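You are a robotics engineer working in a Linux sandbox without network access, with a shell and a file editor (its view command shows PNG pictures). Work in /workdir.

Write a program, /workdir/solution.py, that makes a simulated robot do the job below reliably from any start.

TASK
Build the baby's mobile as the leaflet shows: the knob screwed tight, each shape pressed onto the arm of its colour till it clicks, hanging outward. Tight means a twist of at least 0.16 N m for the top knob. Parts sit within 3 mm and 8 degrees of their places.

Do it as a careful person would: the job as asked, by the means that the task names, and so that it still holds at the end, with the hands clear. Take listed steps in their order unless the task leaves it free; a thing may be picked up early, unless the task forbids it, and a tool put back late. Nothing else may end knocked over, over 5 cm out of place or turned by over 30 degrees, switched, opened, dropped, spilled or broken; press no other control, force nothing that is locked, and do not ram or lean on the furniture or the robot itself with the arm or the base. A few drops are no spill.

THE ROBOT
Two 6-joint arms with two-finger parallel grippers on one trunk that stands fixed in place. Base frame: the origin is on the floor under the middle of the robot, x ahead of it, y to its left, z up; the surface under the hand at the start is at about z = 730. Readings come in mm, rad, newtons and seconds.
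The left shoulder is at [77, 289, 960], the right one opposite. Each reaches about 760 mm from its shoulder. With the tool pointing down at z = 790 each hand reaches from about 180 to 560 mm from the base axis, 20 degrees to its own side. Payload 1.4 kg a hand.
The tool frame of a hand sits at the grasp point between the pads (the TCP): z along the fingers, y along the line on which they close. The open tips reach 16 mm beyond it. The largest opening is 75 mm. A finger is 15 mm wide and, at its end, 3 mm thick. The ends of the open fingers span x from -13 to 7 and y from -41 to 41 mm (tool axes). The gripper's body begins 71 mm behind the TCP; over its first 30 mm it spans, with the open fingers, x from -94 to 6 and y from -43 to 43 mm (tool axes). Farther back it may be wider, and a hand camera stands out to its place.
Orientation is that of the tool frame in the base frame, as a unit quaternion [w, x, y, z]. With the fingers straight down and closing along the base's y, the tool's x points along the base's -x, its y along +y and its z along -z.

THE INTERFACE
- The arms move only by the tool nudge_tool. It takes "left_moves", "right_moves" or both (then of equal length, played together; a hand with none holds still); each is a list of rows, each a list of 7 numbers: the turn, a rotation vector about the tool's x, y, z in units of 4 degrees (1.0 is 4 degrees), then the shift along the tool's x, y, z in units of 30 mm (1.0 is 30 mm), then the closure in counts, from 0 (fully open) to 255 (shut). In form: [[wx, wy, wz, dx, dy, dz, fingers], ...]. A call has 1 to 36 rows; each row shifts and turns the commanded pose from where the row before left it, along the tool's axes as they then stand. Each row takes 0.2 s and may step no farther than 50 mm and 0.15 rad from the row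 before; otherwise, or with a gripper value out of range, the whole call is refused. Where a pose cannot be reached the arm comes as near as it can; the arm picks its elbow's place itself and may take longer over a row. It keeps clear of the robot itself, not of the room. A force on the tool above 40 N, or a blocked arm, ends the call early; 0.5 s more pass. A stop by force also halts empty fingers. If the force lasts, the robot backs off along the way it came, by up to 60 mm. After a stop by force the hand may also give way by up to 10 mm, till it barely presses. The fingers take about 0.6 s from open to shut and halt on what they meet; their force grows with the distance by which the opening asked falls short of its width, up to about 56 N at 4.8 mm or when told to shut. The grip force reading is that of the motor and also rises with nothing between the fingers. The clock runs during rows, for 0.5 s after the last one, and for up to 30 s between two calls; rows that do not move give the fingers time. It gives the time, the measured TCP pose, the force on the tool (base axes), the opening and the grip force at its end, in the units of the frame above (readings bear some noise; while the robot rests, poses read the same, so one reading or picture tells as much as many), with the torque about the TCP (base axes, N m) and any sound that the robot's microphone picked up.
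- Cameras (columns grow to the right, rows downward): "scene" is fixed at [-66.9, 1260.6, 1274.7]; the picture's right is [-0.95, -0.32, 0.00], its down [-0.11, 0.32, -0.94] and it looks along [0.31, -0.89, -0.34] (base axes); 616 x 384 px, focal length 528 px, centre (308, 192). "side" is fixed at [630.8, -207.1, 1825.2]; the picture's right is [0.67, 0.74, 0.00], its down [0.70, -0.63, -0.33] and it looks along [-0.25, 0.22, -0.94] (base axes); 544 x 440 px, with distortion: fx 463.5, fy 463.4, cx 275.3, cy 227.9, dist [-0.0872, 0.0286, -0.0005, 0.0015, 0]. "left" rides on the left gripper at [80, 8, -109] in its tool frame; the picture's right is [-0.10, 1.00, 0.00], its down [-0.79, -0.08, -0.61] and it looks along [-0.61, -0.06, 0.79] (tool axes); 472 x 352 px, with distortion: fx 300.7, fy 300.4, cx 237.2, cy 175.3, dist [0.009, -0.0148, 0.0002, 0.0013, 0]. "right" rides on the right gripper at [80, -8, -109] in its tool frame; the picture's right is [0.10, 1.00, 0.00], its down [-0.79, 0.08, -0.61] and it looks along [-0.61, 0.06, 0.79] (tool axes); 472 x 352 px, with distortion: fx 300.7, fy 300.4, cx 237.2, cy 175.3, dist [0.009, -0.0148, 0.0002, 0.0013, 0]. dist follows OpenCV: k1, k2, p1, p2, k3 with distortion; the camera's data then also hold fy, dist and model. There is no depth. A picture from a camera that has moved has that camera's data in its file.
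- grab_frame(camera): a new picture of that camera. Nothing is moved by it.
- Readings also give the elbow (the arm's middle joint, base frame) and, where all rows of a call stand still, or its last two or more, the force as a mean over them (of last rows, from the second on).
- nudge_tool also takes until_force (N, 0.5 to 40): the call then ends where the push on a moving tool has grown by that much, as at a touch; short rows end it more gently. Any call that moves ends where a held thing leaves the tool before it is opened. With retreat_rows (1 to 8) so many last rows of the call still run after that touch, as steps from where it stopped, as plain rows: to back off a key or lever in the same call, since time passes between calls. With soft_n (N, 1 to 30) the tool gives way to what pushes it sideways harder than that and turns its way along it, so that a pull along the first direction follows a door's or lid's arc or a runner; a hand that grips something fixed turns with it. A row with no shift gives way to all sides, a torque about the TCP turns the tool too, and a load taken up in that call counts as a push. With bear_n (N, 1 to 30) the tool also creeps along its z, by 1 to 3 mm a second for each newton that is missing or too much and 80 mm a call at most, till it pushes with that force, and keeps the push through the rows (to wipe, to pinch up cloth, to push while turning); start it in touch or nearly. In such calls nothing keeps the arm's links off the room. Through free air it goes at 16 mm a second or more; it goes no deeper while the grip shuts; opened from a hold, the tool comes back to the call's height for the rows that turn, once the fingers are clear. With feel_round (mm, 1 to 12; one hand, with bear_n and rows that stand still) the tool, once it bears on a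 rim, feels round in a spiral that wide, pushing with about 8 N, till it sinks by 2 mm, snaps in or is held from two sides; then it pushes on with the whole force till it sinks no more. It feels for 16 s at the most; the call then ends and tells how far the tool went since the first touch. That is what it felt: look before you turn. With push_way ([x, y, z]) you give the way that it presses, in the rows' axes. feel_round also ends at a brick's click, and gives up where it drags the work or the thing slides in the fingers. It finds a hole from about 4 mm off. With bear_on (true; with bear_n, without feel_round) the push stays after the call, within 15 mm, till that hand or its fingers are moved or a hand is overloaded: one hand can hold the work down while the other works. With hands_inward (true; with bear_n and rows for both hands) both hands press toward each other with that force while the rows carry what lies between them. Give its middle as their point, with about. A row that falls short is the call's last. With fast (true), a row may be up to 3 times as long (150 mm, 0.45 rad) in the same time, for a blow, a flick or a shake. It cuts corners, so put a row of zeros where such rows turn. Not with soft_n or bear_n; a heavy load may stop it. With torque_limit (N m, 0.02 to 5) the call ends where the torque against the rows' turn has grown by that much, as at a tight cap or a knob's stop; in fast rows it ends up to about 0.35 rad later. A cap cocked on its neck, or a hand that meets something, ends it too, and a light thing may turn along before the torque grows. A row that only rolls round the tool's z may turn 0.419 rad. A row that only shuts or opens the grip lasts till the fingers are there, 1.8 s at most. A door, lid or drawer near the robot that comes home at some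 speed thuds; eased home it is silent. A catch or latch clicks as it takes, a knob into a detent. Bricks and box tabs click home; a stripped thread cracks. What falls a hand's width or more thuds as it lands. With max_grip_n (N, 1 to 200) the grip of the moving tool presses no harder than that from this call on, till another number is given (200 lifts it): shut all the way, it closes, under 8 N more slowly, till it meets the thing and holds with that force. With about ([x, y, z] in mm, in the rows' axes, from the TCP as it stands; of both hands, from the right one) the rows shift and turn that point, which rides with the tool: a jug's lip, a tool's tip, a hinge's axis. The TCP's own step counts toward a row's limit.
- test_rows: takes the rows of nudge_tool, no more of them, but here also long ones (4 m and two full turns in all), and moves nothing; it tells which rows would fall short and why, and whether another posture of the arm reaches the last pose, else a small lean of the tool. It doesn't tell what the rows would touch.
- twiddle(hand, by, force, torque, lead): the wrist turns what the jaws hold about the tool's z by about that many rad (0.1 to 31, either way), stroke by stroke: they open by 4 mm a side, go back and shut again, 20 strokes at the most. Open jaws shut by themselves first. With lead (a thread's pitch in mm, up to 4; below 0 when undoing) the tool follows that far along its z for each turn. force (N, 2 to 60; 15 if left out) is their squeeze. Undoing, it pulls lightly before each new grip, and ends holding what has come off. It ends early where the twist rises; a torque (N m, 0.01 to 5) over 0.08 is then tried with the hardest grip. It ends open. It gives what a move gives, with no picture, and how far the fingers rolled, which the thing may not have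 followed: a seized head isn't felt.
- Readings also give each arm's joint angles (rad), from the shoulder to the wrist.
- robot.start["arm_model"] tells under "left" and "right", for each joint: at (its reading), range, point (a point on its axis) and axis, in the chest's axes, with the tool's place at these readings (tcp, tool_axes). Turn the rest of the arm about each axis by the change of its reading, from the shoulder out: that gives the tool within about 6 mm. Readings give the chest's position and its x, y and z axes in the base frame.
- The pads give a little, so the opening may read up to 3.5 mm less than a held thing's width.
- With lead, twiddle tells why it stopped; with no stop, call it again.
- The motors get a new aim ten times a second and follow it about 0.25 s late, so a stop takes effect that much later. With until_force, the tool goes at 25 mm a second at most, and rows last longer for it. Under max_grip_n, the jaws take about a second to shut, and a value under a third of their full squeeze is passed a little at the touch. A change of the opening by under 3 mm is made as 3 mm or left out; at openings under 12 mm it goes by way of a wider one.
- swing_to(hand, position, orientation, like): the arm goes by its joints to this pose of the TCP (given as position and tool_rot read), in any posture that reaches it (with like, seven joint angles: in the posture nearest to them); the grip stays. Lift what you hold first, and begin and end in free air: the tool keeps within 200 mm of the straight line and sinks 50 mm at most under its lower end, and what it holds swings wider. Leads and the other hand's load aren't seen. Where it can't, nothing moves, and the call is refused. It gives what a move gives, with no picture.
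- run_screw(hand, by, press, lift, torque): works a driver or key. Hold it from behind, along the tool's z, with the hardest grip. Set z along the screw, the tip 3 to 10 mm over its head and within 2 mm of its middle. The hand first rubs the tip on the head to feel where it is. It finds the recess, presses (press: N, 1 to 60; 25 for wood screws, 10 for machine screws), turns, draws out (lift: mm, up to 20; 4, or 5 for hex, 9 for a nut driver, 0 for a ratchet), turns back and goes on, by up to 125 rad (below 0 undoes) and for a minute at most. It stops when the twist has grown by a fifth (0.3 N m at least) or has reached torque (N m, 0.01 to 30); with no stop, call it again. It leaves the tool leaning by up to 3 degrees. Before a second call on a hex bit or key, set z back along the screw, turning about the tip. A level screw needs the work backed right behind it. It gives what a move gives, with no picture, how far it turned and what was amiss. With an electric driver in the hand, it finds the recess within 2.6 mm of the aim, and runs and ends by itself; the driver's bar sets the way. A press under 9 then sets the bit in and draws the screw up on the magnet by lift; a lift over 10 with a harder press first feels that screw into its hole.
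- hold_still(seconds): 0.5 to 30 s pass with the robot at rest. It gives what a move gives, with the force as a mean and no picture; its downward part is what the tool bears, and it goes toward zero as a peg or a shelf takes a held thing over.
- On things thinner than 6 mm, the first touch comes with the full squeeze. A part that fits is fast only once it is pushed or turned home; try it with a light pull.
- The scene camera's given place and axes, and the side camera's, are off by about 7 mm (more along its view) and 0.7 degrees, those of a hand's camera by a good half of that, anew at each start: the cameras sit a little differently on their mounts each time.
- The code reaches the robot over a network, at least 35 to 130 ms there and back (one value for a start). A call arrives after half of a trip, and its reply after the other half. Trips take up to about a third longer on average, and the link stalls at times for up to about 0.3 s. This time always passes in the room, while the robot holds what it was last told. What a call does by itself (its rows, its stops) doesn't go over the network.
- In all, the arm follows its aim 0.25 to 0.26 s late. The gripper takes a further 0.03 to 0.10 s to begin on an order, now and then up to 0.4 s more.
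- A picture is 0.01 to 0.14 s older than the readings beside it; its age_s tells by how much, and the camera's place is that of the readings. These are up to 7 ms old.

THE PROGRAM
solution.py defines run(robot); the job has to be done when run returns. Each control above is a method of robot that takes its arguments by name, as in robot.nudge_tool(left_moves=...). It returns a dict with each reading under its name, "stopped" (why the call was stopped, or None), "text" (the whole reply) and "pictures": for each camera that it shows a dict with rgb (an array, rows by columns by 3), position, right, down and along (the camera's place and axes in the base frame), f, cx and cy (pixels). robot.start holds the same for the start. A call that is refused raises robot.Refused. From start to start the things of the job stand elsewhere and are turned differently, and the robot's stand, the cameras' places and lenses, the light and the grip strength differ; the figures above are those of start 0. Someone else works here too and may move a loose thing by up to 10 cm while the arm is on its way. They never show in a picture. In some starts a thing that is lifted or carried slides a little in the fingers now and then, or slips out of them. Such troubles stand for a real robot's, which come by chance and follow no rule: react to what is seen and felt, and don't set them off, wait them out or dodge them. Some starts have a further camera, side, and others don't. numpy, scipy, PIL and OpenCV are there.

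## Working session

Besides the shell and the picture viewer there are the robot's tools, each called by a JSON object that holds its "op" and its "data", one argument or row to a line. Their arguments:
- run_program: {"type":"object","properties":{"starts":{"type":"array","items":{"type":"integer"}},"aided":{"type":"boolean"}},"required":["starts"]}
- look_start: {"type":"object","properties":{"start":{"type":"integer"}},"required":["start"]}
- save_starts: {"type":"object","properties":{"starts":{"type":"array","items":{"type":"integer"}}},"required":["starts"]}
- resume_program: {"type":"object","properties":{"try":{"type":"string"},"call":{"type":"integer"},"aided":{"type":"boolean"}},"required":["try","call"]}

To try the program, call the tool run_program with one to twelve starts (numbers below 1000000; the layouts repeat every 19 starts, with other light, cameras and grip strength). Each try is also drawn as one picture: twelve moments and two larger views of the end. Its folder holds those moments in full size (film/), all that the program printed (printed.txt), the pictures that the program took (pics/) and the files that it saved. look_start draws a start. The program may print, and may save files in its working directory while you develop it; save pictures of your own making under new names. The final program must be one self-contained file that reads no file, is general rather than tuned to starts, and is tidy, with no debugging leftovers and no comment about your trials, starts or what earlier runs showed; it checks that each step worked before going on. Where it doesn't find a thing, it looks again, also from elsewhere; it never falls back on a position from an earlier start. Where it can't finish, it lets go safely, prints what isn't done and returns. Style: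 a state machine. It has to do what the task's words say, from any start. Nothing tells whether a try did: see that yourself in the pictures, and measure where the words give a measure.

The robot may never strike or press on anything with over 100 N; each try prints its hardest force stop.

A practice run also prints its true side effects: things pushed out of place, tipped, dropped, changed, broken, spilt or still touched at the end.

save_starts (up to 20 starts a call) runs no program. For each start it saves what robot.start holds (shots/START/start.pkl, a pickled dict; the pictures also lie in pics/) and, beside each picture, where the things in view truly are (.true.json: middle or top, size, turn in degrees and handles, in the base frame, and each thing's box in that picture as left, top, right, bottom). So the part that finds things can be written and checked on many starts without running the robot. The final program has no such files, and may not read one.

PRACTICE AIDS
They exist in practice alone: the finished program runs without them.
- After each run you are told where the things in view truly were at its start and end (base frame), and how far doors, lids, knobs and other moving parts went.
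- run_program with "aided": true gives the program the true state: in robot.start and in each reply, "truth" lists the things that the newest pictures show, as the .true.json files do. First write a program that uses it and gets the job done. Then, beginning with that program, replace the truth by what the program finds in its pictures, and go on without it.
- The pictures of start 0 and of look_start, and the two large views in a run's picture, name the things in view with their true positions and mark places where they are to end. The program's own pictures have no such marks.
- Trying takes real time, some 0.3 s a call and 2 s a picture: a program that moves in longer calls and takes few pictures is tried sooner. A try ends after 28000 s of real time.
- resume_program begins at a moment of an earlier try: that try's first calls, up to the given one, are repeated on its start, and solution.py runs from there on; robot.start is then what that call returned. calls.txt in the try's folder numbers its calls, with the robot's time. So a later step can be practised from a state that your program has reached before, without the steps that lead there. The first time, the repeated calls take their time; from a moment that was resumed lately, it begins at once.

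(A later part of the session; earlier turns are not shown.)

```bash
cd /workdir; cat > dev/y8.py <<'EOF'
r='045_start50';j=job_of(r,698);c=j.hands['right'].command
for k,nm,kw,o in pickle.load(open(rundir(r)+'/calls.pkl','rb')):
    if 699<=k<=716 and nm!='grab_frame':
        for row in kw.get('right_moves',[]): c=c@untwist(np.r_[np.array(row[3:6])*30,np.array(row[:3])*4*DEGREE])
        print(k,nm,{a:len(b) if isinstance(b,list) else b for a,b in kw.items()},arm_joints('right',c).round(2),np.delete(o['right_joint angles'],2).round(2),o['clock'],o['right_force'])
EOF
dev/r.sh dev/y8.py
```

```text
699 nudge_tool {'right_moves': 2} [-0.18  0.34  1.91  0.92  1.54  0.1 ] [-0.18  0.37  1.89  0.95  1.57  0.1 ] 1301.8 [-2.0, 0.0, -0.2]
700 nudge_tool {'right_moves': 24} [-0.2   1.1   0.84  1.13  1.9   0.05] [-0.2   1.13  0.83  1.16  1.92  0.05] 1307.6 [4.7, -1.9, -1.2]
702 nudge_tool {'right_moves': 4} [-0.22  1.13  0.86  1.06  1.9   0.01] [-0.22  1.16  0.84  1.09  1.92  0.02] 1309.2 [-0.9, 0.7, 0.5]
704 nudge_tool {'right_moves': 9} [-0.22  1.12  0.88  1.06  1.91  0.02] [-0.22  1.16  0.86  1.09  1.92  0.02] 1311.8 [-2.8, 1.0, -0.8]
705 nudge_tool {'right_moves': 9} [-0.22  1.12  0.89  1.05  1.91  0.02] [-0.22  1.15  0.88  1.08  1.93  0.02] 1314.2 [-0.5, -0.2, -0.3]
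706 nudge_tool {'right_moves': 9} [-0.22  1.12  0.88  1.05  1.91  0.02] [-0.22  1.15  0.87  1.08  1.93  0.02] 1316.6 [-2.1, 1.0, -0.8]
707 nudge_tool {'right_moves': 4} [-0.23  1.14  0.91  0.99  1.91 -0.  ] [-0.23  1.17  0.9   1.02  1.93  0.  ] 1318.0 [-1.9, 0.9, 0.6]
708 nudge_tool {'right_moves': 2} [-0.23  1.14  0.91  0.99  1.91 -0.  ] [-0.23  1.17  0.89  1.02  1.93  0.  ] 1319.0 [-7.9, 2.4, 0.4]
709 nudge_tool {'right_moves': 5, 'max_grip_n': 200} [-0.23  1.14  0.91  0.99  1.91 -0.  ] [-0.23  1.17  0.89  1.02  1.93  0.  ] 1320.8 [1.9, 0.1, 0.4]
710 nudge_tool {'right_moves': 6} [-0.23  1.1   0.85  1.1   1.91 -0.01] [-0.23  1.14  0.8   1.13  1.93 -0.  ] 1322.6 [-9.2, 1.7, -0.3]
712 nudge_tool {'left_moves': 19} [-0.23  1.1   0.85  1.1   1.91 -0.01] [-0.23  1.14  0.8   1.14  1.93 -0.  ] 1327.3 [-6.8, 0.9, -0.1]
713 nudge_tool {'right_moves': 36} [ 0.74  0.77  0.81  1.03  1.54 -1.34] [-0.24  0.68  0.43  1.38  2.15  0.03] 1335.5 [-5.2, -0.2, -6.6]
714 swing_to {'hand': 'right', 'position': 3, 'orientation': 4, 'like': 7} [ 0.74  0.77  0.81  1.03  1.54 -1.34] [-0.24  0.68  0.52  1.39  2.15  0.02] 1336.3 [-4.6, 1.4, -4.1]
715 nudge_tool {'right_moves': 3} [ 0.74  0.77  0.81  1.03  1.54 -1.34] [-0.24  0.68  0.51  1.39  2.15  0.02] 1337.5 [-6.5, 1.1, -4.0]
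```

```bash
cd /workdir; cat > dev/y8.py <<'EOF'
r='045_start50';j=job_of(r,675);n0=max(k for k in pickle.load(open(rundir(r)+'/cks.pkl','rb')) if k<=675);c=j.hands['right'].command
for k,nm,kw,o in pickle.load(open(rundir(r)+'/calls.pkl','rb')):
    if n0<k<=699 and nm!='grab_frame' and 'left_moves' not in kw:
        js=[]
        for row in kw.get('right_moves',[]): c=c@untwist(np.r_[np.array(row[3:6])*30,np.array(row[:3])*4*DEGREE]);js.append(arm_joints('right',c))
        print(k,len(js),js[-1].round(2),(1000*(js[-1]-np.delete(o['right_joint angles'],2))).round(),'%.2f'%leeway(np.array(js)).min(),o['right_force'])
EOF
dev/r.sh dev/y8.py; cat > dev/y9.py <<'EOF'
D=[]
for r in sorted(glob.glob('runs/045_*')):
    c=pickle.load(open(r+'/cks.pkl','rb'));out=[]
    for n in sorted(c)[::2]:
        j=loads(c[n])
        for h in j.hands.values():
            D.append(h.droop*1000)
            if (np.abs(h.droop)>np.array([5,12,14,25,25,20])/1000).any(): out.append(f"{n}{h.side[0]}{(h.droop*1000).round().astype(int)}".replace('  ',' '))
    print(r[-7:],len(out),' '.join(out[:5]))
print(np.percentile(D,[1,5,50,95,99],axis=0).round(1))
EOF
dev/r.sh dev/y9.py
```

```text
675 2 [ 1.37 -0.49  2.82 -0.36  2.57  0.4 ] [  12.   11.   37. -101.   30.  -50.] 0.13 [-0.5, -2.5, -2.2]
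676 5 [ 1.59 -0.6   2.71  0.19  2.73  0.76] [ 29.  -7.  39. -48.  61. -10.] 0.15 [1.8, -1.4, -1.7]
679 2 [ 1.59 -0.6   2.71  0.19  2.73  0.76] [ 24.  -9.  41. -64.  56. -22.] 0.24 [-0.3, 2.1, 0.7]
680 36 [-0.36  0.3   2.26  0.16  1.51 -0.27] [ -6. -10.  15. -50. -30.  -4.] 0.27 [-3.6, 1.8, 0.8]
682 3 [-0.37  0.39  2.25  0.07  1.48 -0.24] [ -2.  -5.   5. -44. -29.  20.] 0.70 [-3.6, 1.6, 2.0]
684 9 [-0.37  0.38  2.24  0.07  1.47 -0.24] [ -4. -11.  15. -36. -24.  10.] 0.70 [1.6, -1.2, -0.5]
685 9 [-0.37  0.38  2.24  0.08  1.46 -0.24] [ -4. -13.  12. -33. -25.   6.] 0.70 [-1.3, 0.6, -0.2]
686 4 [-0.37  0.45  2.23  0.01  1.45 -0.23] [ -3.  -7.   4. -46. -32.   9.] 0.71 [-2.9, 0.6, 2.7]
687 2 [-0.37  0.46  2.22  0.01  1.45 -0.23] [ -0.  -6.   4. -35. -25.  10.] 0.73 [-1.0, 0.2, 2.5]
688 2 [-0.37  0.46  2.22  0.01  1.45 -0.23] [ -0.  -8.   6. -35. -25.  10.] 0.73 [-0.9, 0.5, 2.2]
689 5 [-0.37  0.46  2.22  0.01  1.45 -0.23] [ -2. -10.   9. -42. -29.   7.] 0.73 [-3.0, 0.6, 1.8]
690 3 [-0.37  0.46  2.22  0.01  1.45 -0.23] [ -2. -10.   9. -42. -29.   7.] 0.73 [-2.9, 1.4, 1.9]
691 2 [-0.37  0.46  2.22  0.01  1.45 -0.23] [ -2.  -8.   9. -42. -29.   7.] 0.73 [0.0, -0.3, 1.8]
692 9 [-0.38  0.29  2.24  0.17  1.45 -0.25] [ -4. -20.  16. -20. -30.  -3.] 0.71 [3.7, -0.9, -1.4]
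694 2 [-0.38  0.29  2.24  0.17  1.45 -0.25] [ -6. -18.  16. -27. -30.   0.] 0.71 [-1.5, 1.7, -1.7]
695 10 [-0.33  0.49  1.71  0.67  1.6   0.17] [ -4. -22.  17. -21. -14.   8.] 0.75 [-5.2, 0.8, -0.7]
697 7 [-0.18  0.34  1.91  0.92  1.54  0.1 ] [ -3. -27.  18. -21. -25.  -9.] 0.61 [0.0, -0.2, -1.8]
699 2 [-0.18  0.34  1.91  0.92  1.54  0.1 ] [ -1. -29.  21. -28. -24.  -6.] 0.61 [-2.0, 0.0, -0.2]
start15 3 98l[ 0 -4 -17 18 -2  6] 522r[-6 1 -2 3 -4 -6] 714r[ -6  0  1 -4 -10 -5]
start16 6 84r[ 0 -13 -2 -3 -1 -1] 142l[ 0 -17 -7  6 -2 -2] 381l[ 1 3 -6 33 -1 -1] 592l[ -8  2  0 -3 -12 -9] 733l[ -1 -1 -3 -1  4 -22]
start17 33 83r[ 1 -9 -14  9 -2 -1] 313r[-8 0 2 -6 -7 1] 318r[-8 0 2 -6 -7 1] 359r[ -8  0  5 -6 -12  3] 375r[ -8  0  5 -6 -12  3]
start18 1 92l[ 0 -8 -14 -11  4  1]
start38 6 85r[ 1 -13 -20 -10 -4 -5] 803r[ -7  5 -10  9 -5 -5] 808r[ -7  5 -10  9 -5 -5] 884r[-5 2 -1 3 -9 -5] 915l[ 6 -4 0 -4 -1 5]
start39 3 87l[ -3 -18 -1  0 -1 -2] 343l[ 4  1 -2 -7 -39  3] 1752r[ 0 -2  3  1 -10 -20]
start44 3 138l[ -2  2 -15  9  0 -1] 191r[ 5 3 -3 0 2 4] 808l[ -1 10 -22 20 -3 -7]
start45 2 85l[ 0 -17 -10 -36 -1 -5] 177l[ -1  6 -17 12 -2  0]
start47 40 186l[ 2  6 -15 14 -2 -4] 319r[ 8 -9 7 -2 -5 0] 334r[ 8 -14 11 -7 -6  2] 356l[-6 4 -4 -1 -4 -3] 356r[ 8 -11 -2  3 -1  4]
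start48 5 146r[ 6 2 1 -2 2 6] 504l[-6 5 -1 -2 3 -7] 508l[-6 5 -1 -2 3 -7] 783r[ -1 -12 18 -12  0 -2] 891r[ 1  8 -15 12 -3 -1]
start49 6 82r[ 1 -13 -13 -13 -1 -3] 521l[ 7 4 -2 -5 2 7] 532l[ 7 4 -2 -5 2 7] 546l[ 7 4 -2 -5 2 7] 632r[ 6 -6 1 2 2 1]
start50 5 578r[ -1  3 -11 28 -3 -1] 676r[ 8 -1 21 -30 28 -12] 689r[ -4 -12 13 -35 -22  7] 696r[ -4 -20 16 -30 -22  3] 711r[ -4 -22 22 -39 -19  5]
[[ -7.6 -12.3 -11.6 -10.  -12.2  -9.4]
 [ -3.3  -5.4  -7.4  -6.3  -8.6  -5.5]
 [ -0.    0.2  -1.4   0.1  -1.3  -0.5]
 [  3.9   4.    4.9   7.2   3.1   5.9]
 [  8.    5.8   8.7  14.5   5.5  12. ]]
```

```bash
cd /workdir; cp -r src src_045; python3 - <<'EOF'
exec(open('dev/ed.py').read())
sub('''        return [("mast", WOBBLE), (name, spread(1.5, 3, 3, 6)), slides[0], ("mast", 9 * WOBBLE), slides[1]]
''','''        own = spread(0.3, 0.3, 1.5, 5) if name in world.sure else spread(1.5, 3, 3, 6)
        return [("mast", WOBBLE), (name, own), slides[0], ("mast", 9 * WOBBLE), slides[1]]
''')
sub('''            self.give_up_grasp("it hasn't gone home")
        return State.CHOOSE
''','''            self.give_up_grasp("it hasn't gone home")
        world.sure.add(name)
        return State.CHOOSE
''')
sub('''    """How far the joints are from their nearest limit; below zero if they are beyond it."""
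    return np.nan_to_num(np.minimum(joints - LOWEST, HIGHEST - joints).min(-1), nan=-1.0)
''','''    """How far the joints are from their nearest limit, or the wrist from standing over the shoulder; below zero beyond."""
    pitches = np.cumsum(joints[..., 1:4], -1) - (0, ELBOW_KINK, 0)
    out = SHOULDER_OFFSET + np.sin(pitches) @ (UPPER_ARM, FOREARM, WRIST_LINK)
    return np.nan_to_num(np.minimum(np.minimum(joints - LOWEST, HIGHEST - joints).min(-1), (out - 70) / 300), nan=-1.0)
''')
sub('''        self.droop = np.clip(self.droop + gain * (offset - self.droop), -MOST_DROOP, MOST_DROOP)
''','''        self.droop = np.clip(self.droop + gain * (offset - self.droop), -MOST_DROOP, MOST_DROOP)
        if (np.abs(offset) > MOST_DROOP + 0.004).any() and not self.world.children(self.side):
            log('resync', offset * 1000)
            self.resync()
''')
sub('''        costs[k] += max(0, 1 - least / 4)
        return least >= 4
''','''        swayed = np.array([place.pose @ sway @ self.grasps.tools[k] for sway in SWAYS])
        cramped = leeway(self.world.rough_joints(side, np.stack([swayed, swayed @ shift(z=-BACK_OFF)]))).min() < 0
        costs[k] += max(0, 1 - least / 4) + 1.5 * cramped
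        return least >= 4 and not cramped
''')
sub('''DETOUR_COST = 1.5
''','''SWAYS = [spin(axis, degrees) for axis in (AHEAD, LEFT) for degrees in (-6, 6)]  # what the hand may have to follow
DETOUR_COST = 1.5
''')
sub('''    """How far to turn the mobile first, and the shape and transfer that come next; None if there is no way."""
''','''    """How far to turn the mobile first, and the shape and transfer that come next; None if there is no way.

    It is only ever turned clockwise, as its arms would drag the knob loose the other way.
    """
''')
sub('''        k = np.argmax(np.where(worth > 0, 2 * worth + np.roll(worth, 1) + np.roll(worth, -1), 0))
        if options[k]:
            return wrapped(step * k), *min(options[k].items(), key=lambda item: item[1].cost)
''','''        worth = np.where(worth > 0, 2 * worth + np.roll(worth, 1) + np.roll(worth, -1), 0)
        k = np.argmax(worth * np.linspace(1, 0.75, len(worth)))
        if options[k]:
            return step * k, *min(options[k].items(), key=lambda item: item[1].cost)
''')
sub('''    angles = np.copysign(STROKE_STEP, degrees) * np.arange(round(abs(degrees) / STROKE_STEP) + 1)
''','''    angles = STROKE_STEP * np.arange(round(degrees / STROKE_STEP) + 1)
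''')
sub('''        if not self.tight:
            return State.TIGHTEN
        if not (shapes or self.upright):
            self.turn_left = 0
            return State.TURN
''','''        if not self.tight or not (shapes or self.upright):
            self.part = "knob"
            return State.TIGHTEN
''')
sub('''        self.plan = plan
        if plan is None:
            raise Setback("no grasp in reach")
        self.hand = self.hands[plan.side]
''','''        """Sets out on a transfer. If there is none, the part is first brought to a handier place."""
        if plan is None and self.part != "foot":
            self.setbacks[self.part] += 1
            plan = self.planner().plan([], self.site)
        if plan is None:
            raise Setback("no grasp in reach")
        self.plan, self.hand = plan, self.hands[plan.side]
''')
between('''    def guide_on(self, depth, pecks):''','''    def slide_on(self):''','''    def guided(self, depth):
        return self.misfit()[2] < self.plan.goal.seat.entry - 0.55 * depth and norm(self.misfit()[:2]) < 3

    def mast_lifted(self):
        """Whether the mast has come up with the held part."""
        world, before = self.world, copy.deepcopy(self.world.__dict__)
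        world.loosen("mast", spread(0, 4, 0, 0) + 4 * WOBBLE)
        self.hand.other.look()
        self.hand.look()
        risen = (world.value["mast"] - upright(world.value["mast"]))[2, 3]
        world.__dict__ = before
        log('risen %.1f' % risen, full('mast'))
        return risen > 2.5

    def guide_on(self, depth, pecks):
        """Lowers the part by some depth onto the guide of its seat. While it lands on top of it, tries again.

        That it has gone on is felt, or else seen; a shape's pin yields too easily to be felt. The part may also catch
        on its guide just as the hand rises again.
        """
        hand, goal = self.hand, self.plan.goal
        self.watch_seat()
        hand.other.look()
        self.check_seat()
        hand.settle(self.over_goal(goal.rise - 5), self.mouth(), 1.2, 3)
        self.check_fit(0.2)
        for peck in range(pecks):
            self.align(goal.seat.entry + HOVER, RANDOM.normal(0, min(0.15 * peck, 0.7), 3) * (1, 1, 0))
            drop = self.misfit()[2] - goal.seat.entry + depth + 1.5
            hand.shove(-drop * UP, self.mouth())
            log('peck', peck, self.misfit() * (1, 1, 1, 57, 57, 57), hand.force)
            if not (self.cell.clicked or (self.part not in SHAPES and self.guided(depth) and hand.force[2] < 2)):
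                self.check_fit(1)
            self.engaged = self.cell.clicked or self.guided(depth)
            if not self.engaged:
                hand.shove(drop * UP, self.mouth())
                self.engaged = self.cell.clicked or (self.part != "mast" and self.mast_lifted())
                if self.engaged:
                    hand.shove(-drop * UP, self.mouth())
            if self.engaged:
                return
        self.give_up_grasp("it doesn't go onto its seat")

''')
sub('''        The hand aims at where the pin gets as the mast yields in its socket, and leans toward the foot, lest it tip.
''','''        The hand aims at where the pin gets as the mast leans and turns in its socket, and pushes somewhat toward the
        foot, lest it tip.
''')
sub('''            tool = self.goal_pose() @ shift(z=2) @ rock @ inverse(world.value[self.part])
''','''            along = spin(UP, np.clip(0.7 * self.misfit()[1], -2.5, 2.5))
            tool = self.goal_pose() @ shift(z=2) @ along @ rock @ inverse(world.value[self.part])
''')
sub('''        self.tight = self.proofs == 2
        if self.tight:
''','''        if self.proofs == 2:
            self.tight = self.upright = True
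''')
sub('''        """Brings one hand over the knob, and the other to where it can watch."""
''','''        """Brings one hand over the knob, and the other to where it can watch.

        This is done once more at the end, since the strokes also set the mast upright.
        """
''')
sub('''        """Takes the mobile by the flats of its upper hubs, sets its mast upright, and turns it on the felt.
''','''        """Takes the mobile by the flats of its upper hubs, and turns it on the felt.
''')
sub('''        degrees = np.copysign(STROKE_STEP * (len(stroke) - 1), self.turn_left)
''','''        degrees = STROKE_STEP * (len(stroke) - 1)
''')
sub('''min(1, abs(degrees) / 15 /''','''min(1, degrees / 15 /''')
sub('''        if abs(self.turn_left) > STROKE_STEP and degrees:
            return State.TURN
        world.sure.discard("foot")
        self.upright = True
''','''        if self.turn_left > STROKE_STEP:
            return State.TURN
        world.sure.discard("foot")
''')
sub('''        if len(stroke) == 0:
            raise Setback("the hand can't turn the mobile from here")''','''        if len(stroke) < 2:
            raise Setback("the hand can't turn the mobile from here")''')
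EOF
grep -n "wrapped" src/*.py
cat > dev/y10.py <<'EOF'
# lifted-mast test on the looks after failed pecks
import re
for run in sys.argv[1:]:
    L=open(rundir(run)+'/log.txt').read().split('\n');P=pics_of(run);armed=False;out=[]
    for l in L:
        if ' peck ' in l: armed=0
        elif '==' in l: armed=False
        elif ' fit ' in l and armed is not False:
            armed+=1;n=int(l[1:].split()[0])
            if armed==2 and n in P and n-1 in P and P[n][1]!=P[n-1][1]:
                w=loads(P[n-1][2])
                if not w.built_in('mast'): continue
                w.sure|={k for k in PARTS if w.built_in(k)}
                w.loosen('mast',spread(0,4,0,0)+4*WOBBLE)
                for k in (n,n-1): sight_of(P[k],w).study()
                held=[k for k in PARTS if k in w and w.parent[k] in SIDES]
                out.append(f"{n}{held[0][:2] if held else ''}:{w.value['mast'][2,3]-12:.1f}/{P[n][5][TRUE['mast']]['centre'][2]-856:.0f}")
    print(run,' '.join(out),flush=True)
EOF
(dev/r.sh dev/y10.py 045_start39 045_start15 045_start17 045_start18 045_start38 | grep -v "^regain" > /tmp/a.txt &  dev/r.sh dev/y10.py 045_start16 045_start44 045_start45 045_start47 045_start48 045_start49 045_start50 | grep -v "^regain" > /tmp/b.txt; wait); cat /tmp/a.txt /tmp/b.txt
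```

```text
src/a_head.py:96:def wrapped(degrees):
045_start39 274or:-6.7/0 309or:-4.4/2 337or:-1.9/5 418or:-0.9/0 476kn:5.4/7 511kn:-3.0/0 543kn:-1.3/0 575kn:-0.6/0 590kn:-0.1/0 617kn:-0.1/0 628kn:-0.3/0 661kn:3.1/0 692kn:-0.2/0 704kn:0.3/0 723kn:-0.4/0 738kn:-0.1/0 759kn:-0.2/0 814kn:-0.3/0 828kn:-0.0/0 854kn:-1.5/0 870kn:-0.4/0 887kn:-0.1/0 899kn:-1.3/0 911kn:-2.0/0 925kn:3.8/0 944kn:-1.1/0 958kn:-1.2/0 971kn:-1.2/0 984kn:-1.2/0 1007kn:-3.0/0 1063kn:-0.9/0 1076kn:-0.8/0 1093kn:-1.0/0 1105kn:-1.1/0 1125kn:-1.0/0 1142kn:-1.1/0 1156kn:1.3/0 1173kn:-1.0/0 1193kn:1.3/0 1211kn:-0.7/0 1222kn:-1.0/0 1244kn:-0.8/0 1259kn:0.4/0 1332kn:-1.3/0 1346kn:-1.4/0 1362kn:-0.9/0 1376kn:-0.9/0 1388kn:-0.1/0 1405kn:-1.1/0 1426kn:-0.9/0 1443kn:-1.2/0 1699fi:-0.8/0
045_start15 
045_start17 746st:-0.3/0
045_start18 740he:-0.6/0
045_start38 
045_start16 260ye:-1.6/0 634cl:-0.2/0 778he:-0.3/0 800he:-1.3/0 827he:-0.2/0 1057st:-0.6/0
045_start44 
045_start45 
045_start47 859st:-0.7/0 897st:-0.5/0 932st:-1.0/0 968st:-1.2/0 1003st:-1.8/0 1038st:-1.4/0 1074st:-1.3/0 1204st:-1.0/0 1325he:-0.4/0
045_start48 548cl:-0.2/0
045_start49 572cl:-0.2/0 897mo:-1.0/0
045_start50 306kn:-1.6/0 654he:-0.8/0 777mo:0.5/0 811mo:-1.2/0
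```

```bash
cd /workdir; python3 - <<'EOF'
exec(open('dev/ed.py').read())
sub('''def wrapped(degrees):
    return (degrees + 180) % 360 - 180


''','')
EOF
echo "def wrapped(d): return (d+180)%360-180" >> dev/dbg.py; ./ff 045_start47 815 935 | cut -c1-140; dev/r.sh dev/show.py 045_start47 4 3 "846,847,850,851,887,888,891,892" "('star',55,(0,0,0))" ""
```

```text
--- 045_start47 815-935
[817] fit [-0.83 0.58 18.22 -0.19 0.19 -0.48] 0.27 [ 0.9 -2.5 -1.7] mast [307.1 124.37] [-0.36 -0.27]
[824] fit [-2.82 1.24 13.93 -0.27 0.12 -0.46] 0.24 [0.1 0.5 0.1] mast [306.97 124.13] [-0.37 -0.22]
[830] fit [-1.73 3.48 11.93 0.12 0.19 -0.38] 0.13 [0.4 4.6 0.8] mast [306.91 124.08] [-0.34 -0.16]
[836] fit [-1.81 3.15 13.28 0.09 -0. -0.45] 0.13 [ 0.3 0.1 -0.3] mast [306.84 124.07] [-0.37 -0.14]
[842] fit [-2.65 1.46 14.34 -0.13 0.17 -0.4 ] 0.13 [ 0.1 -4.6 -2.1] mast [306.78 124.1 ] [-0.42 -0.08]
[848] fit [-1.61 -5.39 11.31 3.1 2.4 -2.78] 1.04 [ 0.4 0.4 -0.8] mast [306.75 124.07] [-0.32 -0.2 ]
[849] peck 0 [-1.91 -5.78 5.64 3.97 2.08 -2.7 ] [-2.1 -5. 3.9]
[851] fit [-8.16 -0.73 9.27 3.7 0.4 2.55] 0.47 [-2.1 -5. 3.9] mast [305.52 118.63] [-0.82 -0.29]
[859] fit [ 3.6 4.48 12.31 -5.15 -1.62 -2.28] 2.99 [ 0.7 2.8 -1.2] mast [306.74 124.25] [-0.51 0.14]
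[866] fit [-1.01 3.63 12.45 1.46 0.46 -0.21] 0.90 [ 0.31 1.72 -0.05] mast [306.53 124. ] [-0.4 0.05]
[873] fit [-0.9 1.35 12.74 -0.25 0.05 -0.31] 0.81 [-0.31 0.18 -1.57] mast [306.43 123.85] [-0.25 0.01]
[880] fit [-1.52 2.34 12.36 -0.11 0.04 -0.32] 0.30 [ 0.01 -0.28 -0.3 ] mast [306.18 123.9 ] [-0.09 0.07]
[886] fit [-1.96 1.04 14.39 0.02 0. -0.46] 0.29 [-0.3 0.2 -1.8] mast [306.22 123.9 ] [-0.16 0.02]
[887] peck 1 [-2.77 -1.21 8.42 0.79 -0.3 -0.34] [-4.8 -7.1 9. ]
[889] fit [-1.68 1.51 9.38 0.02 -0.73 1.61] 0.39 [-4.8 -7.1 9. ] mast [307.4 123.24] [-0.41 0.34]
[897] fit [-1.01 7.27 9.93 0.78 0.25 0.58] 0.32 [-0.5 4.9 0.8] mast [307.37 123.22] [-0.21 0.84]
[903] fit [-2.05 3.2 12.45 -0.3 0.29 -0.4 ] 0.29 [-0.8 0.4 -1.3] mast [307.36 123.11] [-0.09 1.24]
[909] fit [-1.81 2.31 13.04 -0.16 0.17 -0.35] 0.28 [ 0.7 -4.5 -1.5] mast [307.42 123.07] [-0.12 1.48]
[915] fit [-2.52 0.21 14.04 -0.16 0.04 -0.16] 0.28 [ 0.4 -0.7 0.5] mast [307.43 123.08] [-0.12 1.47]
[921] fit [-1.8 1.48 12.91 0.17 0.21 -0.27] 0.26 [ 0.5 -4.3 -1.4] mast [307.44 123.05] [-0.12 1.47]
[922] peck 2 [-1.54 0.36 7.75 0.82 -0.14 -0.09] [-3.1 -4.5 8. ]
[924] fit [-2.4 2.33 9.55 0.17 -1.05 1.8 ] 0.43 [-3.1 -4.5 8. ] mast [307.66 122.36] [-0.6 1.4]
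[932] fit [-0.35 1.21 10.47 0.86 0.3 -0.21] 0.58 [1.3 3. 0.6] mast [307.24 122.89] [-0.03 0.78]
```

View /workdir/v/a.png

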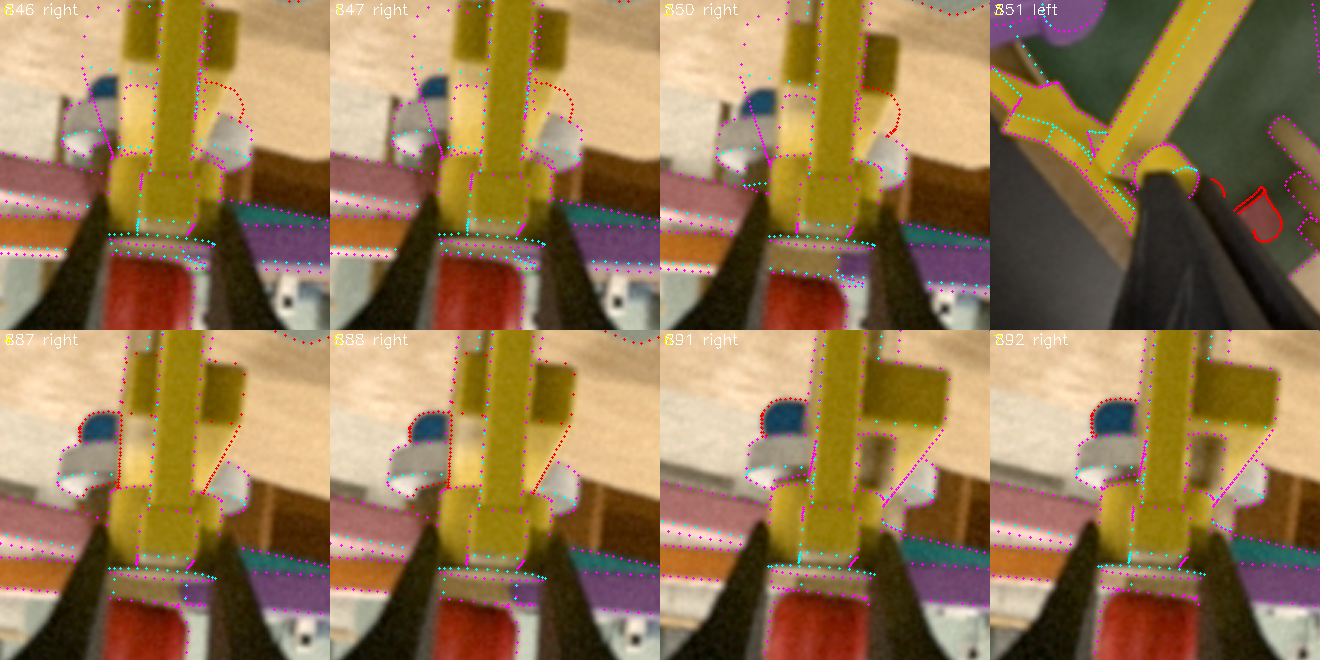

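```bash
cd /workdir; cat > dev/y8.py <<'EOF'
r,a,b,side=sys.argv[1],int(sys.argv[2]),int(sys.argv[3]),sys.argv[4];j=job_of(r,a);n0=max(k for k in pickle.load(open(rundir(r)+'/cks.pkl','rb')) if k<=a);c=j.hands[side].command
for k,nm,kw,o in pickle.load(open(rundir(r)+'/calls.pkl','rb')):
    if n0<k<=b and nm!='grab_frame' and OTHER[side]+'_moves' not in kw:
        js=[]
        for row in kw.get(side+'_moves',[]): c=c@untwist(np.r_[np.array(row[3:6])*30,np.array(row[:3])*4*DEGREE]);js.append(arm_joints(side,c))
        if len(js)>9 or len(sys.argv)>5: print(k,len(js),js[-1].round(2),(1000*(js[-1]-np.delete(o[side+'_joint angles'],2))).round(),'%.2f'%leeway(np.array(js)).min(),c[:3,3].round(),kw.get('fast',''))
EOF
dev/r.sh dev/y8.py 045_start47 90 420 right; ./ff 045_start47 300 320 | cut -c1-120; dev/r.sh dev/y8.py 045_start17 200 320 right
```

```text
82 30 [ 0.95  1.08  0.92  0.89  1.37 -0.6 ] [-0.  6. -6. -9.  8. -8.] 0.40 [358. 137. 797.] 
94 36 [0.02 0.4  1.55 1.06 1.95 1.28] [ -5.  -2.  17. -24.   9.   9.] 0.28 [ 451. -316.  925.] 
95 10 [-0.08  0.53  1.91  0.81  1.91  1.66] [ -1.  -3.  12. -14.  -7.   5.] 0.40 [ 394. -339.  796.] 
104 26 [ 0.34  0.44  1.91  0.66  1.52 -0.24] [ 3.  4.  1. -7. -7. -8.] 0.44 [ 378. -187.  826.] 
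114 28 [ 1.09  1.01  0.9   1.11  1.47 -0.49] [ -1.  -9.  -0.   5.  -4. -10.] 0.40 [287. 128. 832.] 
123 34 [0.2  0.24 2.63 0.18 1.04 1.82] [-2. -5. -4. -3. -8.  7.] 0.24 [ 265. -134.  802.] 
134 36 [ 0.91  0.26  1.97 -0.02  1.01 -0.37] [ -4.   4.  -4. -20. -13.  -6.] 0.19 [291. 120. 948.] 
187 26 [-0.35 -0.11  1.65  1.5   1.58  0.01] [-6. -2.  2.  5.  6.  3.] 0.03 [ 261. -374. 1045.] 
191 16 [ 0.55 -0.08  1.83  0.88  0.84  0.64] [  4.   2.   4. -14. -10.  13.] 0.06 [ 253.  -27. 1067.] 
221 16 [-0.35 -0.1   1.65  1.5   1.58 -0.01] [ 1. -4. -4. 13.  9. -4.] 0.03 [ 261. -375. 1045.] 
224 20 [ 0.98 -0.15  1.72  0.91  1.43 -0.18] [ -5.   0.   1. -13. -12. -11.] 0.06 [ 236.   -9. 1069.] 
244 20 [-0.35 -0.1   1.65  1.5   1.58  0.01] [-6.  0. -7. 15. 10. -1.] 0.03 [ 262. -375. 1044.] 
257 16 [ 0.57 -0.09  1.85  0.84  0.85  0.56] [ -4.   4.   5. -14. -16.   3.] 0.06 [ 255.  -26. 1060.] 
278 27 [-0.03  0.51  1.94  0.79  1.92  1.72] [ -0.  10.   1. -14.  11.   9.] 0.34 [ 395. -324.  797.] 
287 18 [0.73 0.34 2.16 0.62 1.9  1.39] [ 2. -2. -3. -2. 10. -5.] 0.34 [ 291. -110.  801.] 
296 25 [-0.35 -0.11  1.65  1.51  1.57 -0.01] [ -2.  -6.   2.   3. -11.  -9.] 0.03 [ 260. -372. 1046.] 
316 15 [0.26 0.52 1.58 1.23 1.31 0.76] [  9.  -5.   5.  -6. -16.   7.] 0.04 [ 351. -150.  902.] 
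318 11 [0.38 0.37 2.17 0.97 1.83 0.11] [ 15. -15.  11. -13.  -0.  -8.] 0.32 [ 241. -270.  834.] 
321 20 [ 0.34  0.43  2.09  0.63  1.02 -1.55] [ 12.  -2.   8. -16. -19.  -0.] 0.51 [ 344. -147.  797.] 
333 32 [1.09 0.52 1.13 0.98 1.6  0.05] [ 12. -11.   5.  -8.   6.  12.] 0.49 [284. 126. 999.] 
360 22 [-0.34 -0.11  1.65  1.51  1.56 -0.01] [ -1.  -8.   9.   9. -16. -14.] 0.03 [ 260. -370. 1047.] 
376 18 [ 0.63 -0.15  1.9   0.75  0.92  0.81] [  4. -12.   3.  -7. -24.   5.] 0.05 [ 245.   -9. 1069.] 
402 18 [-0.35 -0.1   1.65  1.51  1.57 -0.01] [ -1.   1.   2.   7.   3. -18.] 0.03 [ 260. -373. 1045.] 
405 15 [0.43 0.01 1.76 1.01 0.66 0.32] [  8.  -7.   9. -11. -21.  13.] 0.05 [ 269.  -50. 1064.] 
--- 045_start47 300-320
[305] at grasp [-0.6 -0.39 -0.28] [-4. 6.7 2.6]
[306] gripped 16.8 17.8
[308] lifted 16.8 [-1. 0.07 -0.3 0.12 -0.34 -0.26]
[308] == CARRY orange/purple arm
[309] nudge_tool stopped in row 6 (left hand): the held thing left the tool; the commanded pose is now the measured one
[309] carry (orange/purple arm): the left hand was stopped: stopped in row 6 (left hand): the held thing left the tool; 
[309] == RECOVER orange/purple arm
[313] == CHOOSE orange/purple arm
[313] == LOCATE orange/purple arm
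[317] == CHOOSE orange/purple arm
[317] == LOCATE sun
[319] == CHOOSE sun
[319] == PICK orange/purple arm right cost 1.5 w 32 seat lean 30/30
195 16 [ 0.35 -0.33  2.03  0.84  0.84 -0.09] [ -3.   6.  -2. -11. -16.  -8.] 0.06 [ 269. -108. 1047.] 
229 17 [-0.35 -0.09  1.65  1.51  1.58  0.01] [ 1.  8. -5.  8.  8.  9.] 0.03 [ 262. -375. 1043.] 
232 18 [0.05 0.32 1.96 1.17 0.33 0.71] [ -2.   2.   6. -10. -14.   8.] 0.05 [ 317. -122. 1011.] 
284 23 [-0.35 -0.09  1.65  1.51  1.58 -0.01] [-8. -1. 10.  9. -3. -7.] 0.03 [ 261. -375. 1043.] 
287 18 [ 0.88 -0.47  1.86  1.02  1.52  0.24] [ -9.  -3.   2. -20. -14.  11.] 0.05 [ 210.  -89. 1091.] 
```

```bash
cd /workdir; python3 - <<'EOF'
exec(open('dev/ed.py').read())
sub('''        self.astray = False

    @property
    def other''','''        self.astray = True  # whether the robot's command may differ from the one kept here

    @property
    def other''')
sub('''                self.command, self.astray = self.cell.read_pose(self.side), True
''','''                for hand in self.cell.hands.values():
                    hand.command, hand.astray = self.cell.read_pose(hand.side), True
''')
sub('''-MOST_DROOP, MOST_DROOP)
        if (np.abs(offset) > MOST_DROOP + 0.004).any()''','''-1.6 * MOST_DROOP, 1.6 * MOST_DROOP)
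        if (np.abs(offset) > MOST_DROOP + 0.003).any()''')
EOF
cat > dev/y11.py <<'EOF'
j=job_of('045_start18',760);j.cell.robot=None;t=time.time()
print(j.choose(),j.part,j.plan.side,j.plan.cost,j.plan.goal.pose[:3,3],j.plan.goal.pose[2,:3],time.time()-t)
w=j.world;w.add('moon',None,j.plan.goal.pose,spread(1,1,1,1));w.sure.add('moon')
for _ in range(4):
    s=j.choose();print(s,j.part,j.turn_left,j.plan.side,j.plan.cost,j.plan.goal.seat is not None,j.plan.width,j.plan.goal.pose[2,:3],time.time()-t)
    if s==State.TURN: w.value['foot']=w.value['foot']@spin(UP,-j.turn_left)
    elif j.plan.goal.seat: break
    else: w.add('moon',None,j.plan.goal.pose,spread(1,1,1,1));w.sure.add('moon')
EOF
dev/r.sh dev/y11.py; cat dev/two.sh; time dev/two.sh dev/p3.py $(seq 0 18) | cut -c1-330
```

```text
#!/bin/bash
# two.sh script args... : splits the args over two processes
f=$1; shift; n=$(( ($# + 1) / 2 )); cd /workdir
dev/r.sh $f "${@:1:$n}" > /tmp/two_a.log 2>&1 & dev/r.sh $f "${@:$((n+1))}" > /tmp/two_b.log 2>&1; wait; cat /tmp/two_a.log /tmp/two_b.log
0 [310.  45.] mast>(316,218):l1.0/1/0 foot>(310,45):r0.4/20/20 mast>(429,174):l2.2/10/10 mast:r1.2/40/50 disc:FAIL yell:l1.3/10/10 pink:l1.7/0/0 oran:l1.3/10/10 knob:l0.4/20/20 
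     clou:r1.0/25/20[12s] T100 fish:r0.7/25/20 T240 moon:r3.4/44/60 T300 star>(481,-30):r3.3/16/18[13s] star:l1.5/42/30 hear>(547,-1):r6.7/9/20 T160 hear:l1.3/18/70 sun>(542,80):r7.2/18/17 sun:l2.7/23/50
1 [305.  45.] mast>(455,-156):r1.0/10/10 foot>(305,45):l0.3/10/10 mast:r1.5/30/60 disc:l0.8/20/20 yell:l1.1/10/10 pink:l1.1/21/20 oran:l1.2/10/10 knob:l0.9/30/30 
     T120 clou:r0.7/15/10 fish:r0.7/26/20 T300 sun:r2.0/10/70 moon>(511,90):r4.1/22/22[9s] moon:r2.2/36/60 star>(409,-140):r2.5/16/22 star:l1.2/32/40 T240 hear>(448,-94):r3.3/17/3[18s] hear:r1.0/3/70
2 [315.  15.] mast>(470,-64):r1.0/10/10 foot>(315,15):r0.2/10/10 mast:l1.1/30/60 disc:l0.9/20/20 yell:l1.3/10/10 pink:l1.2/9/10 oran:l1.1/10/10 knob:l0.8/30/30 
     fish:r0.7/25/20 T260 clou:r0.7/15/10 T220 hear:r2.7/48/20 T180 moon>(535,-78):r4.2/23/36[23s] moon:l2.6/44/50 T180 star>(484,-145):r6.3/25/29[13s] star:r1.6/12/60 T120 sun>(393,-186):r2.2/27/27[13s] sun:r1.0/3/70
3 [315.  70.] mast>(286,293):l1.2/0/0 foot>(315,70):l0.4/10/10 mast:l3.8/30/60 disc:FAIL yell:l1.2/10/10 pink:l1.0/10/10 oran:l1.3/10/10 knob:l0.4/20/20 
     clou:r1.7/25/20 T80 fish:r0.9/25/20 T200 hear:r2.0/7/80 star>(304,-240):r5.0/28/28 star:r2.0/22/60 T60 sun>(288,-255):r3.8/23/23[27s] sun:r1.0/3/70
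4 [310.  45.] mast>(455,-141):r1.1/10/10 foot>(310,45):r0.3/10/10 mast:l1.0/30/60 disc:r1.3/30/30 yell:l2.1/20/20 pink:l1.3/20/20 oran:l0.8/10/10 knob:l0.5/20/20 
     T220 fish:r0.8/25/20 clou:r0.8/25/20 T180 hear:r1.3/18/70 T120 moon>(531,-35):r3.6/24/30[26s] moon:r2.2/36/60 star>(496,-15):r2.3/28/28 star:l1.2/22/50 sun>(288,-240):r3.6/28/26 sun:r1.1/23/50
5 [305.  45.] mast>(445,-125):r1.0/1/0 foot>(305,45):r0.3/10/10 mast:l2.6/10/80 disc:l0.8/20/20 yell:l1.1/10/10 pink:l1.0/10/10 oran:l1.4/10/10 knob:l1.0/30/30 
     T120 clou:r0.7/15/10 fish:r0.8/26/20 moon>(505,237):l3.5/30/30 moon:l2.1/44/50 T120 star>(526,-55):r2.3/6/12[15s] star:r1.0/22/50 T120 hear>(523,-96):r2.6/25/13[16s] hear:r1.1/3/70 sun>(476,-129):r3.3/12/15 sun:r1.1/7/80
6 [305. -45.] mast>(440,-109):r1.1/1/0 foot>(305,-45):r0.2/0/0 mast:r1.1/20/70 disc:l1.2/30/30 yell:r1.1/10/10 pink:r1.0/20/20 oran:l1.1/20/20 knob:l0.6/20/20 
     T220 clou:r0.8/6/0 fish:r0.9/15/10 T100 star:r0.9/36/30 moon>(254,250):r5.8/23/30 moon:l2.2/36/60 T300 sun>(365,160):r3.3/29/22[14s] sun:l1.0/3/70
7 [315.  50.] mast>(439,-22):r1.0/10/10 foot>(315,50):l0.6/30/30 mast:r1.1/20/70 disc:FAIL yell:l1.2/10/10 pink:l1.0/10/10 oran:l1.3/10/10 knob:l0.4/20/20 
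     clou:r1.6/14/10 T100 fish:r0.7/26/20 T160 hear:r1.3/17/70 T180 moon>(486,-50):r4.1/11/10[19s] moon:l2.2/44/50 T180 star>(304,-265):r2.4/13/12[13s] star:r1.1/22/50 T120 sun>(303,-270):r2.6/13/14[17s] sun:r1.1/23/50
8 [310.  55.] pink>(535,175):l1.5/10/10 oran>(400,-200):r2.1/32/30 foot>(310,55):r0.3/10/10 mast:r1.3/30/60 disc:r0.9/20/20 yell:l1.3/20/20 pink:l1.0/10/10 oran:r1.0/20/20 knob:r0.7/20/20 
     fish:r0.8/25/20 T260 clou:r1.0/25/20 moon>(501,-140):r4.3/20/20 moon:r2.0/44/50 star>(337,-152):r4.4/2/2 star:l2.3/22/60 T240 hear>(403,-216):r2.6/19/17[18s] hear:r1.0/13/60
9 [305. 130.] pink>(430,-80):l2.0/10/10 oran>(250,-200):l2.2/30/30 foot>(305,130):r0.3/10/10 mast:r1.6/30/60 disc:FAIL yell:l1.2/10/10 pink>(340,-80):r1.9/10/10 pink:l0.8/10/10 oran:r1.5/20/20 knob:l0.5/20/20 
     clou:r1.9/24/20 T120 fish:r0.8/25/20 moon>(379,-105):r3.3/22/22 moon:l2.2/36/60 T120 star>(343,-107):r2.2/11/18[10s] star:r1.0/12/60 hear>(367,-83):r3.5/14/3 hear:r1.2/23/50
10 [305.  45.] mast>(326,-81):r1.0/1/0 foot>(305,45):r0.3/10/10 mast:r1.1/20/70 disc:FAIL yell:l1.3/20/20 pink:l1.3/10/10 oran:l1.5/20/20 knob:l0.5/20/20 
     sun:r1.2/6/70[13s] clou:r1.7/14/10 T120 fish:r0.7/25/20 T160 hear:r1.1/29/50 moon>(432,-111):r8.1/20/20 T160 moon:r2.5/60/30 T180 star>(421,-190):r3.3/16/22[17s] star:r1.9/22/50
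11 [305.  45.] mast>(375,161):l1.1/10/10 foot>(305,45):r0.4/20/20 mast>(461,129):l2.0/10/10 mast:r1.0/30/60 disc:l1.3/29/30 yell:l1.1/10/10 pink:l1.0/11/10 oran:l1.5/10/10 knob:l0.9/30/30 
     clou:r1.7/25/20 T120 fish:r0.7/25/20 T140 hear:r1.4/2/70 T80 sun:r1.2/7/80 moon>(306,-245):r3.0/10/10 moon:r2.1/44/50 T240 star>(301,-225):r3.2/31/37[11s] star:r1.0/2/70
12 [375. -40.] foot>(375,-40):r0.2/0/0 mast:r1.3/30/60 disc:FAIL yell:l1.3/20/20 pink:l1.7/30/30 oran:r1.0/20/20 knob:l0.9/30/30 
     fish:r0.8/15/10 clou:r1.4/5/10 T140 star:r1.0/12/60 hear:r1.0/21/60 T180 moon>(301,230):r5.5/20/20[18s] moon:l2.5/36/60 sun>(363,189):r2.7/8/9 sun:l1.1/13/60
13 [305.  45.] mast>(425,-141):r1.0/0/0 foot>(305,45):r0.4/20/20 mast:r1.3/20/70 disc:l0.8/10/10 yell:l1.1/10/10 pink:l1.2/10/10 oran:l1.0/11/10 knob:l0.4/20/20 
     T120 clou:r0.8/15/10 fish:r0.8/25/20 T100 star:r1.5/20/50 moon>(505,-48):r3.6/19/20 moon:l2.2/60/30 T120 hear>(251,-236):r3.8/7/7[24s] hear:r1.7/23/50 sun>(272,-250):l5.7/38/38 T20 sun:r1.6/7/80
14 [305.  45.] mast>(249,-66):r1.1/0/0 foot>(305,45):r0.3/10/10 mast:r1.1/30/60 disc:l1.3/28/30 yell:l1.1/10/10 pink:l1.2/10/10 oran:l1.2/10/10 knob:l0.4/20/20 
     fish:r1.4/35/30 T240 clou:r0.8/15/10 moon>(276,-215):r3.2/1/0 moon:r2.3/36/60 star>(496,-45):r4.6/10/18 T240 star:l1.3/52/20 sun>(258,-240):r4.2/16/21 T40 sun:r1.2/3/70
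15 [305.  70.] mast>(271,263):l1.1/0/0 foot>(305,70):l0.4/10/10 mast:l1.2/20/70 disc:FAIL yell:l1.1/10/10 pink:? oran:l1.3/10/10 knob:l0.4/20/20 
     T120 clou:r0.8/25/20 fish:r0.8/25/20 T180 hear:r3.3/24/90 T180 moon>(490,12):r5.5/20/20[37s] moon:l2.2/44/50 T180 star>(541,65):r6.9/22/21[20s] star:r2.2/22/60 T120 sun>(302,-270):r2.4/18/17[13s] sun:r1.0/3/70
16 [360.  35.] knob>(490,205):l0.7/10/10 foot>(360,35):r0.2/10/10 mast:r1.5/39/50 disc:r0.9/20/20 yell>(265,-185):l4.6/31/30 yell:l1.0/10/10 pink:l1.1/10/10 oran:l1.4/20/20 knob:l0.5/20/20 
     fish:r0.8/15/10 T240 clou:r0.9/15/10 sun:r1.0/24/50 star>(349,-185):r2.8/13/12 star:l1.6/22/50
17 [315.  30.] foot>(315,30):r0.3/10/10 mast:FAIL disc:l1.0/20/20 yell:l2.3/40/40 pink:l1.5/20/20 oran:l1.0/20/20 knob:l0.4/20/20 
     T200 fish:r0.7/25/20 sun:l1.5/33/40 clou:r1.7/25/20 T140 hear:r1.8/11/80 T100 moon:l2.9/60/30 star>(514,-30):r3.2/17/18 star:l1.4/22/50
18 [350.  80.] mast>(400,-17):r1.2/10/10 foot>(350,80):l0.4/20/20 mast>(505,-35):r2.2/0/0 mast:l1.1/40/50 disc:l1.9/49/50 yell:l1.1/10/10 pink:l1.3/10/10 oran:l1.2/10/10 knob:l0.5/20/20 
     sun:r1.2/24/50 T120 clou:r0.7/25/20 fish:r0.9/25/20 T120 star>(334,-355):r3.9/31/35[24s] star:r0.9/22/50 moon>(559,80):r7.7/40/54 moon:l3.9/67/30 T120 hear>(317,-143):r2.5/15/15[21s] hear:r1.2/18/70Traceback (most recent call last):
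  File "/tmp/t_y11.py_12659.py", line 2855, in <module>
    print(j.choose(),j.part,j.plan.side,j.plan.cost,j.plan.goal.pose[:3,3],j.plan.goal.pose[2,:3],time.time()-t)
                            ^^^^^^^^^^^
AttributeError: 'NoneType' object has no attribute 'side'

real	7m53.997s
user	13m51.535s
sys	0m2.147s
```

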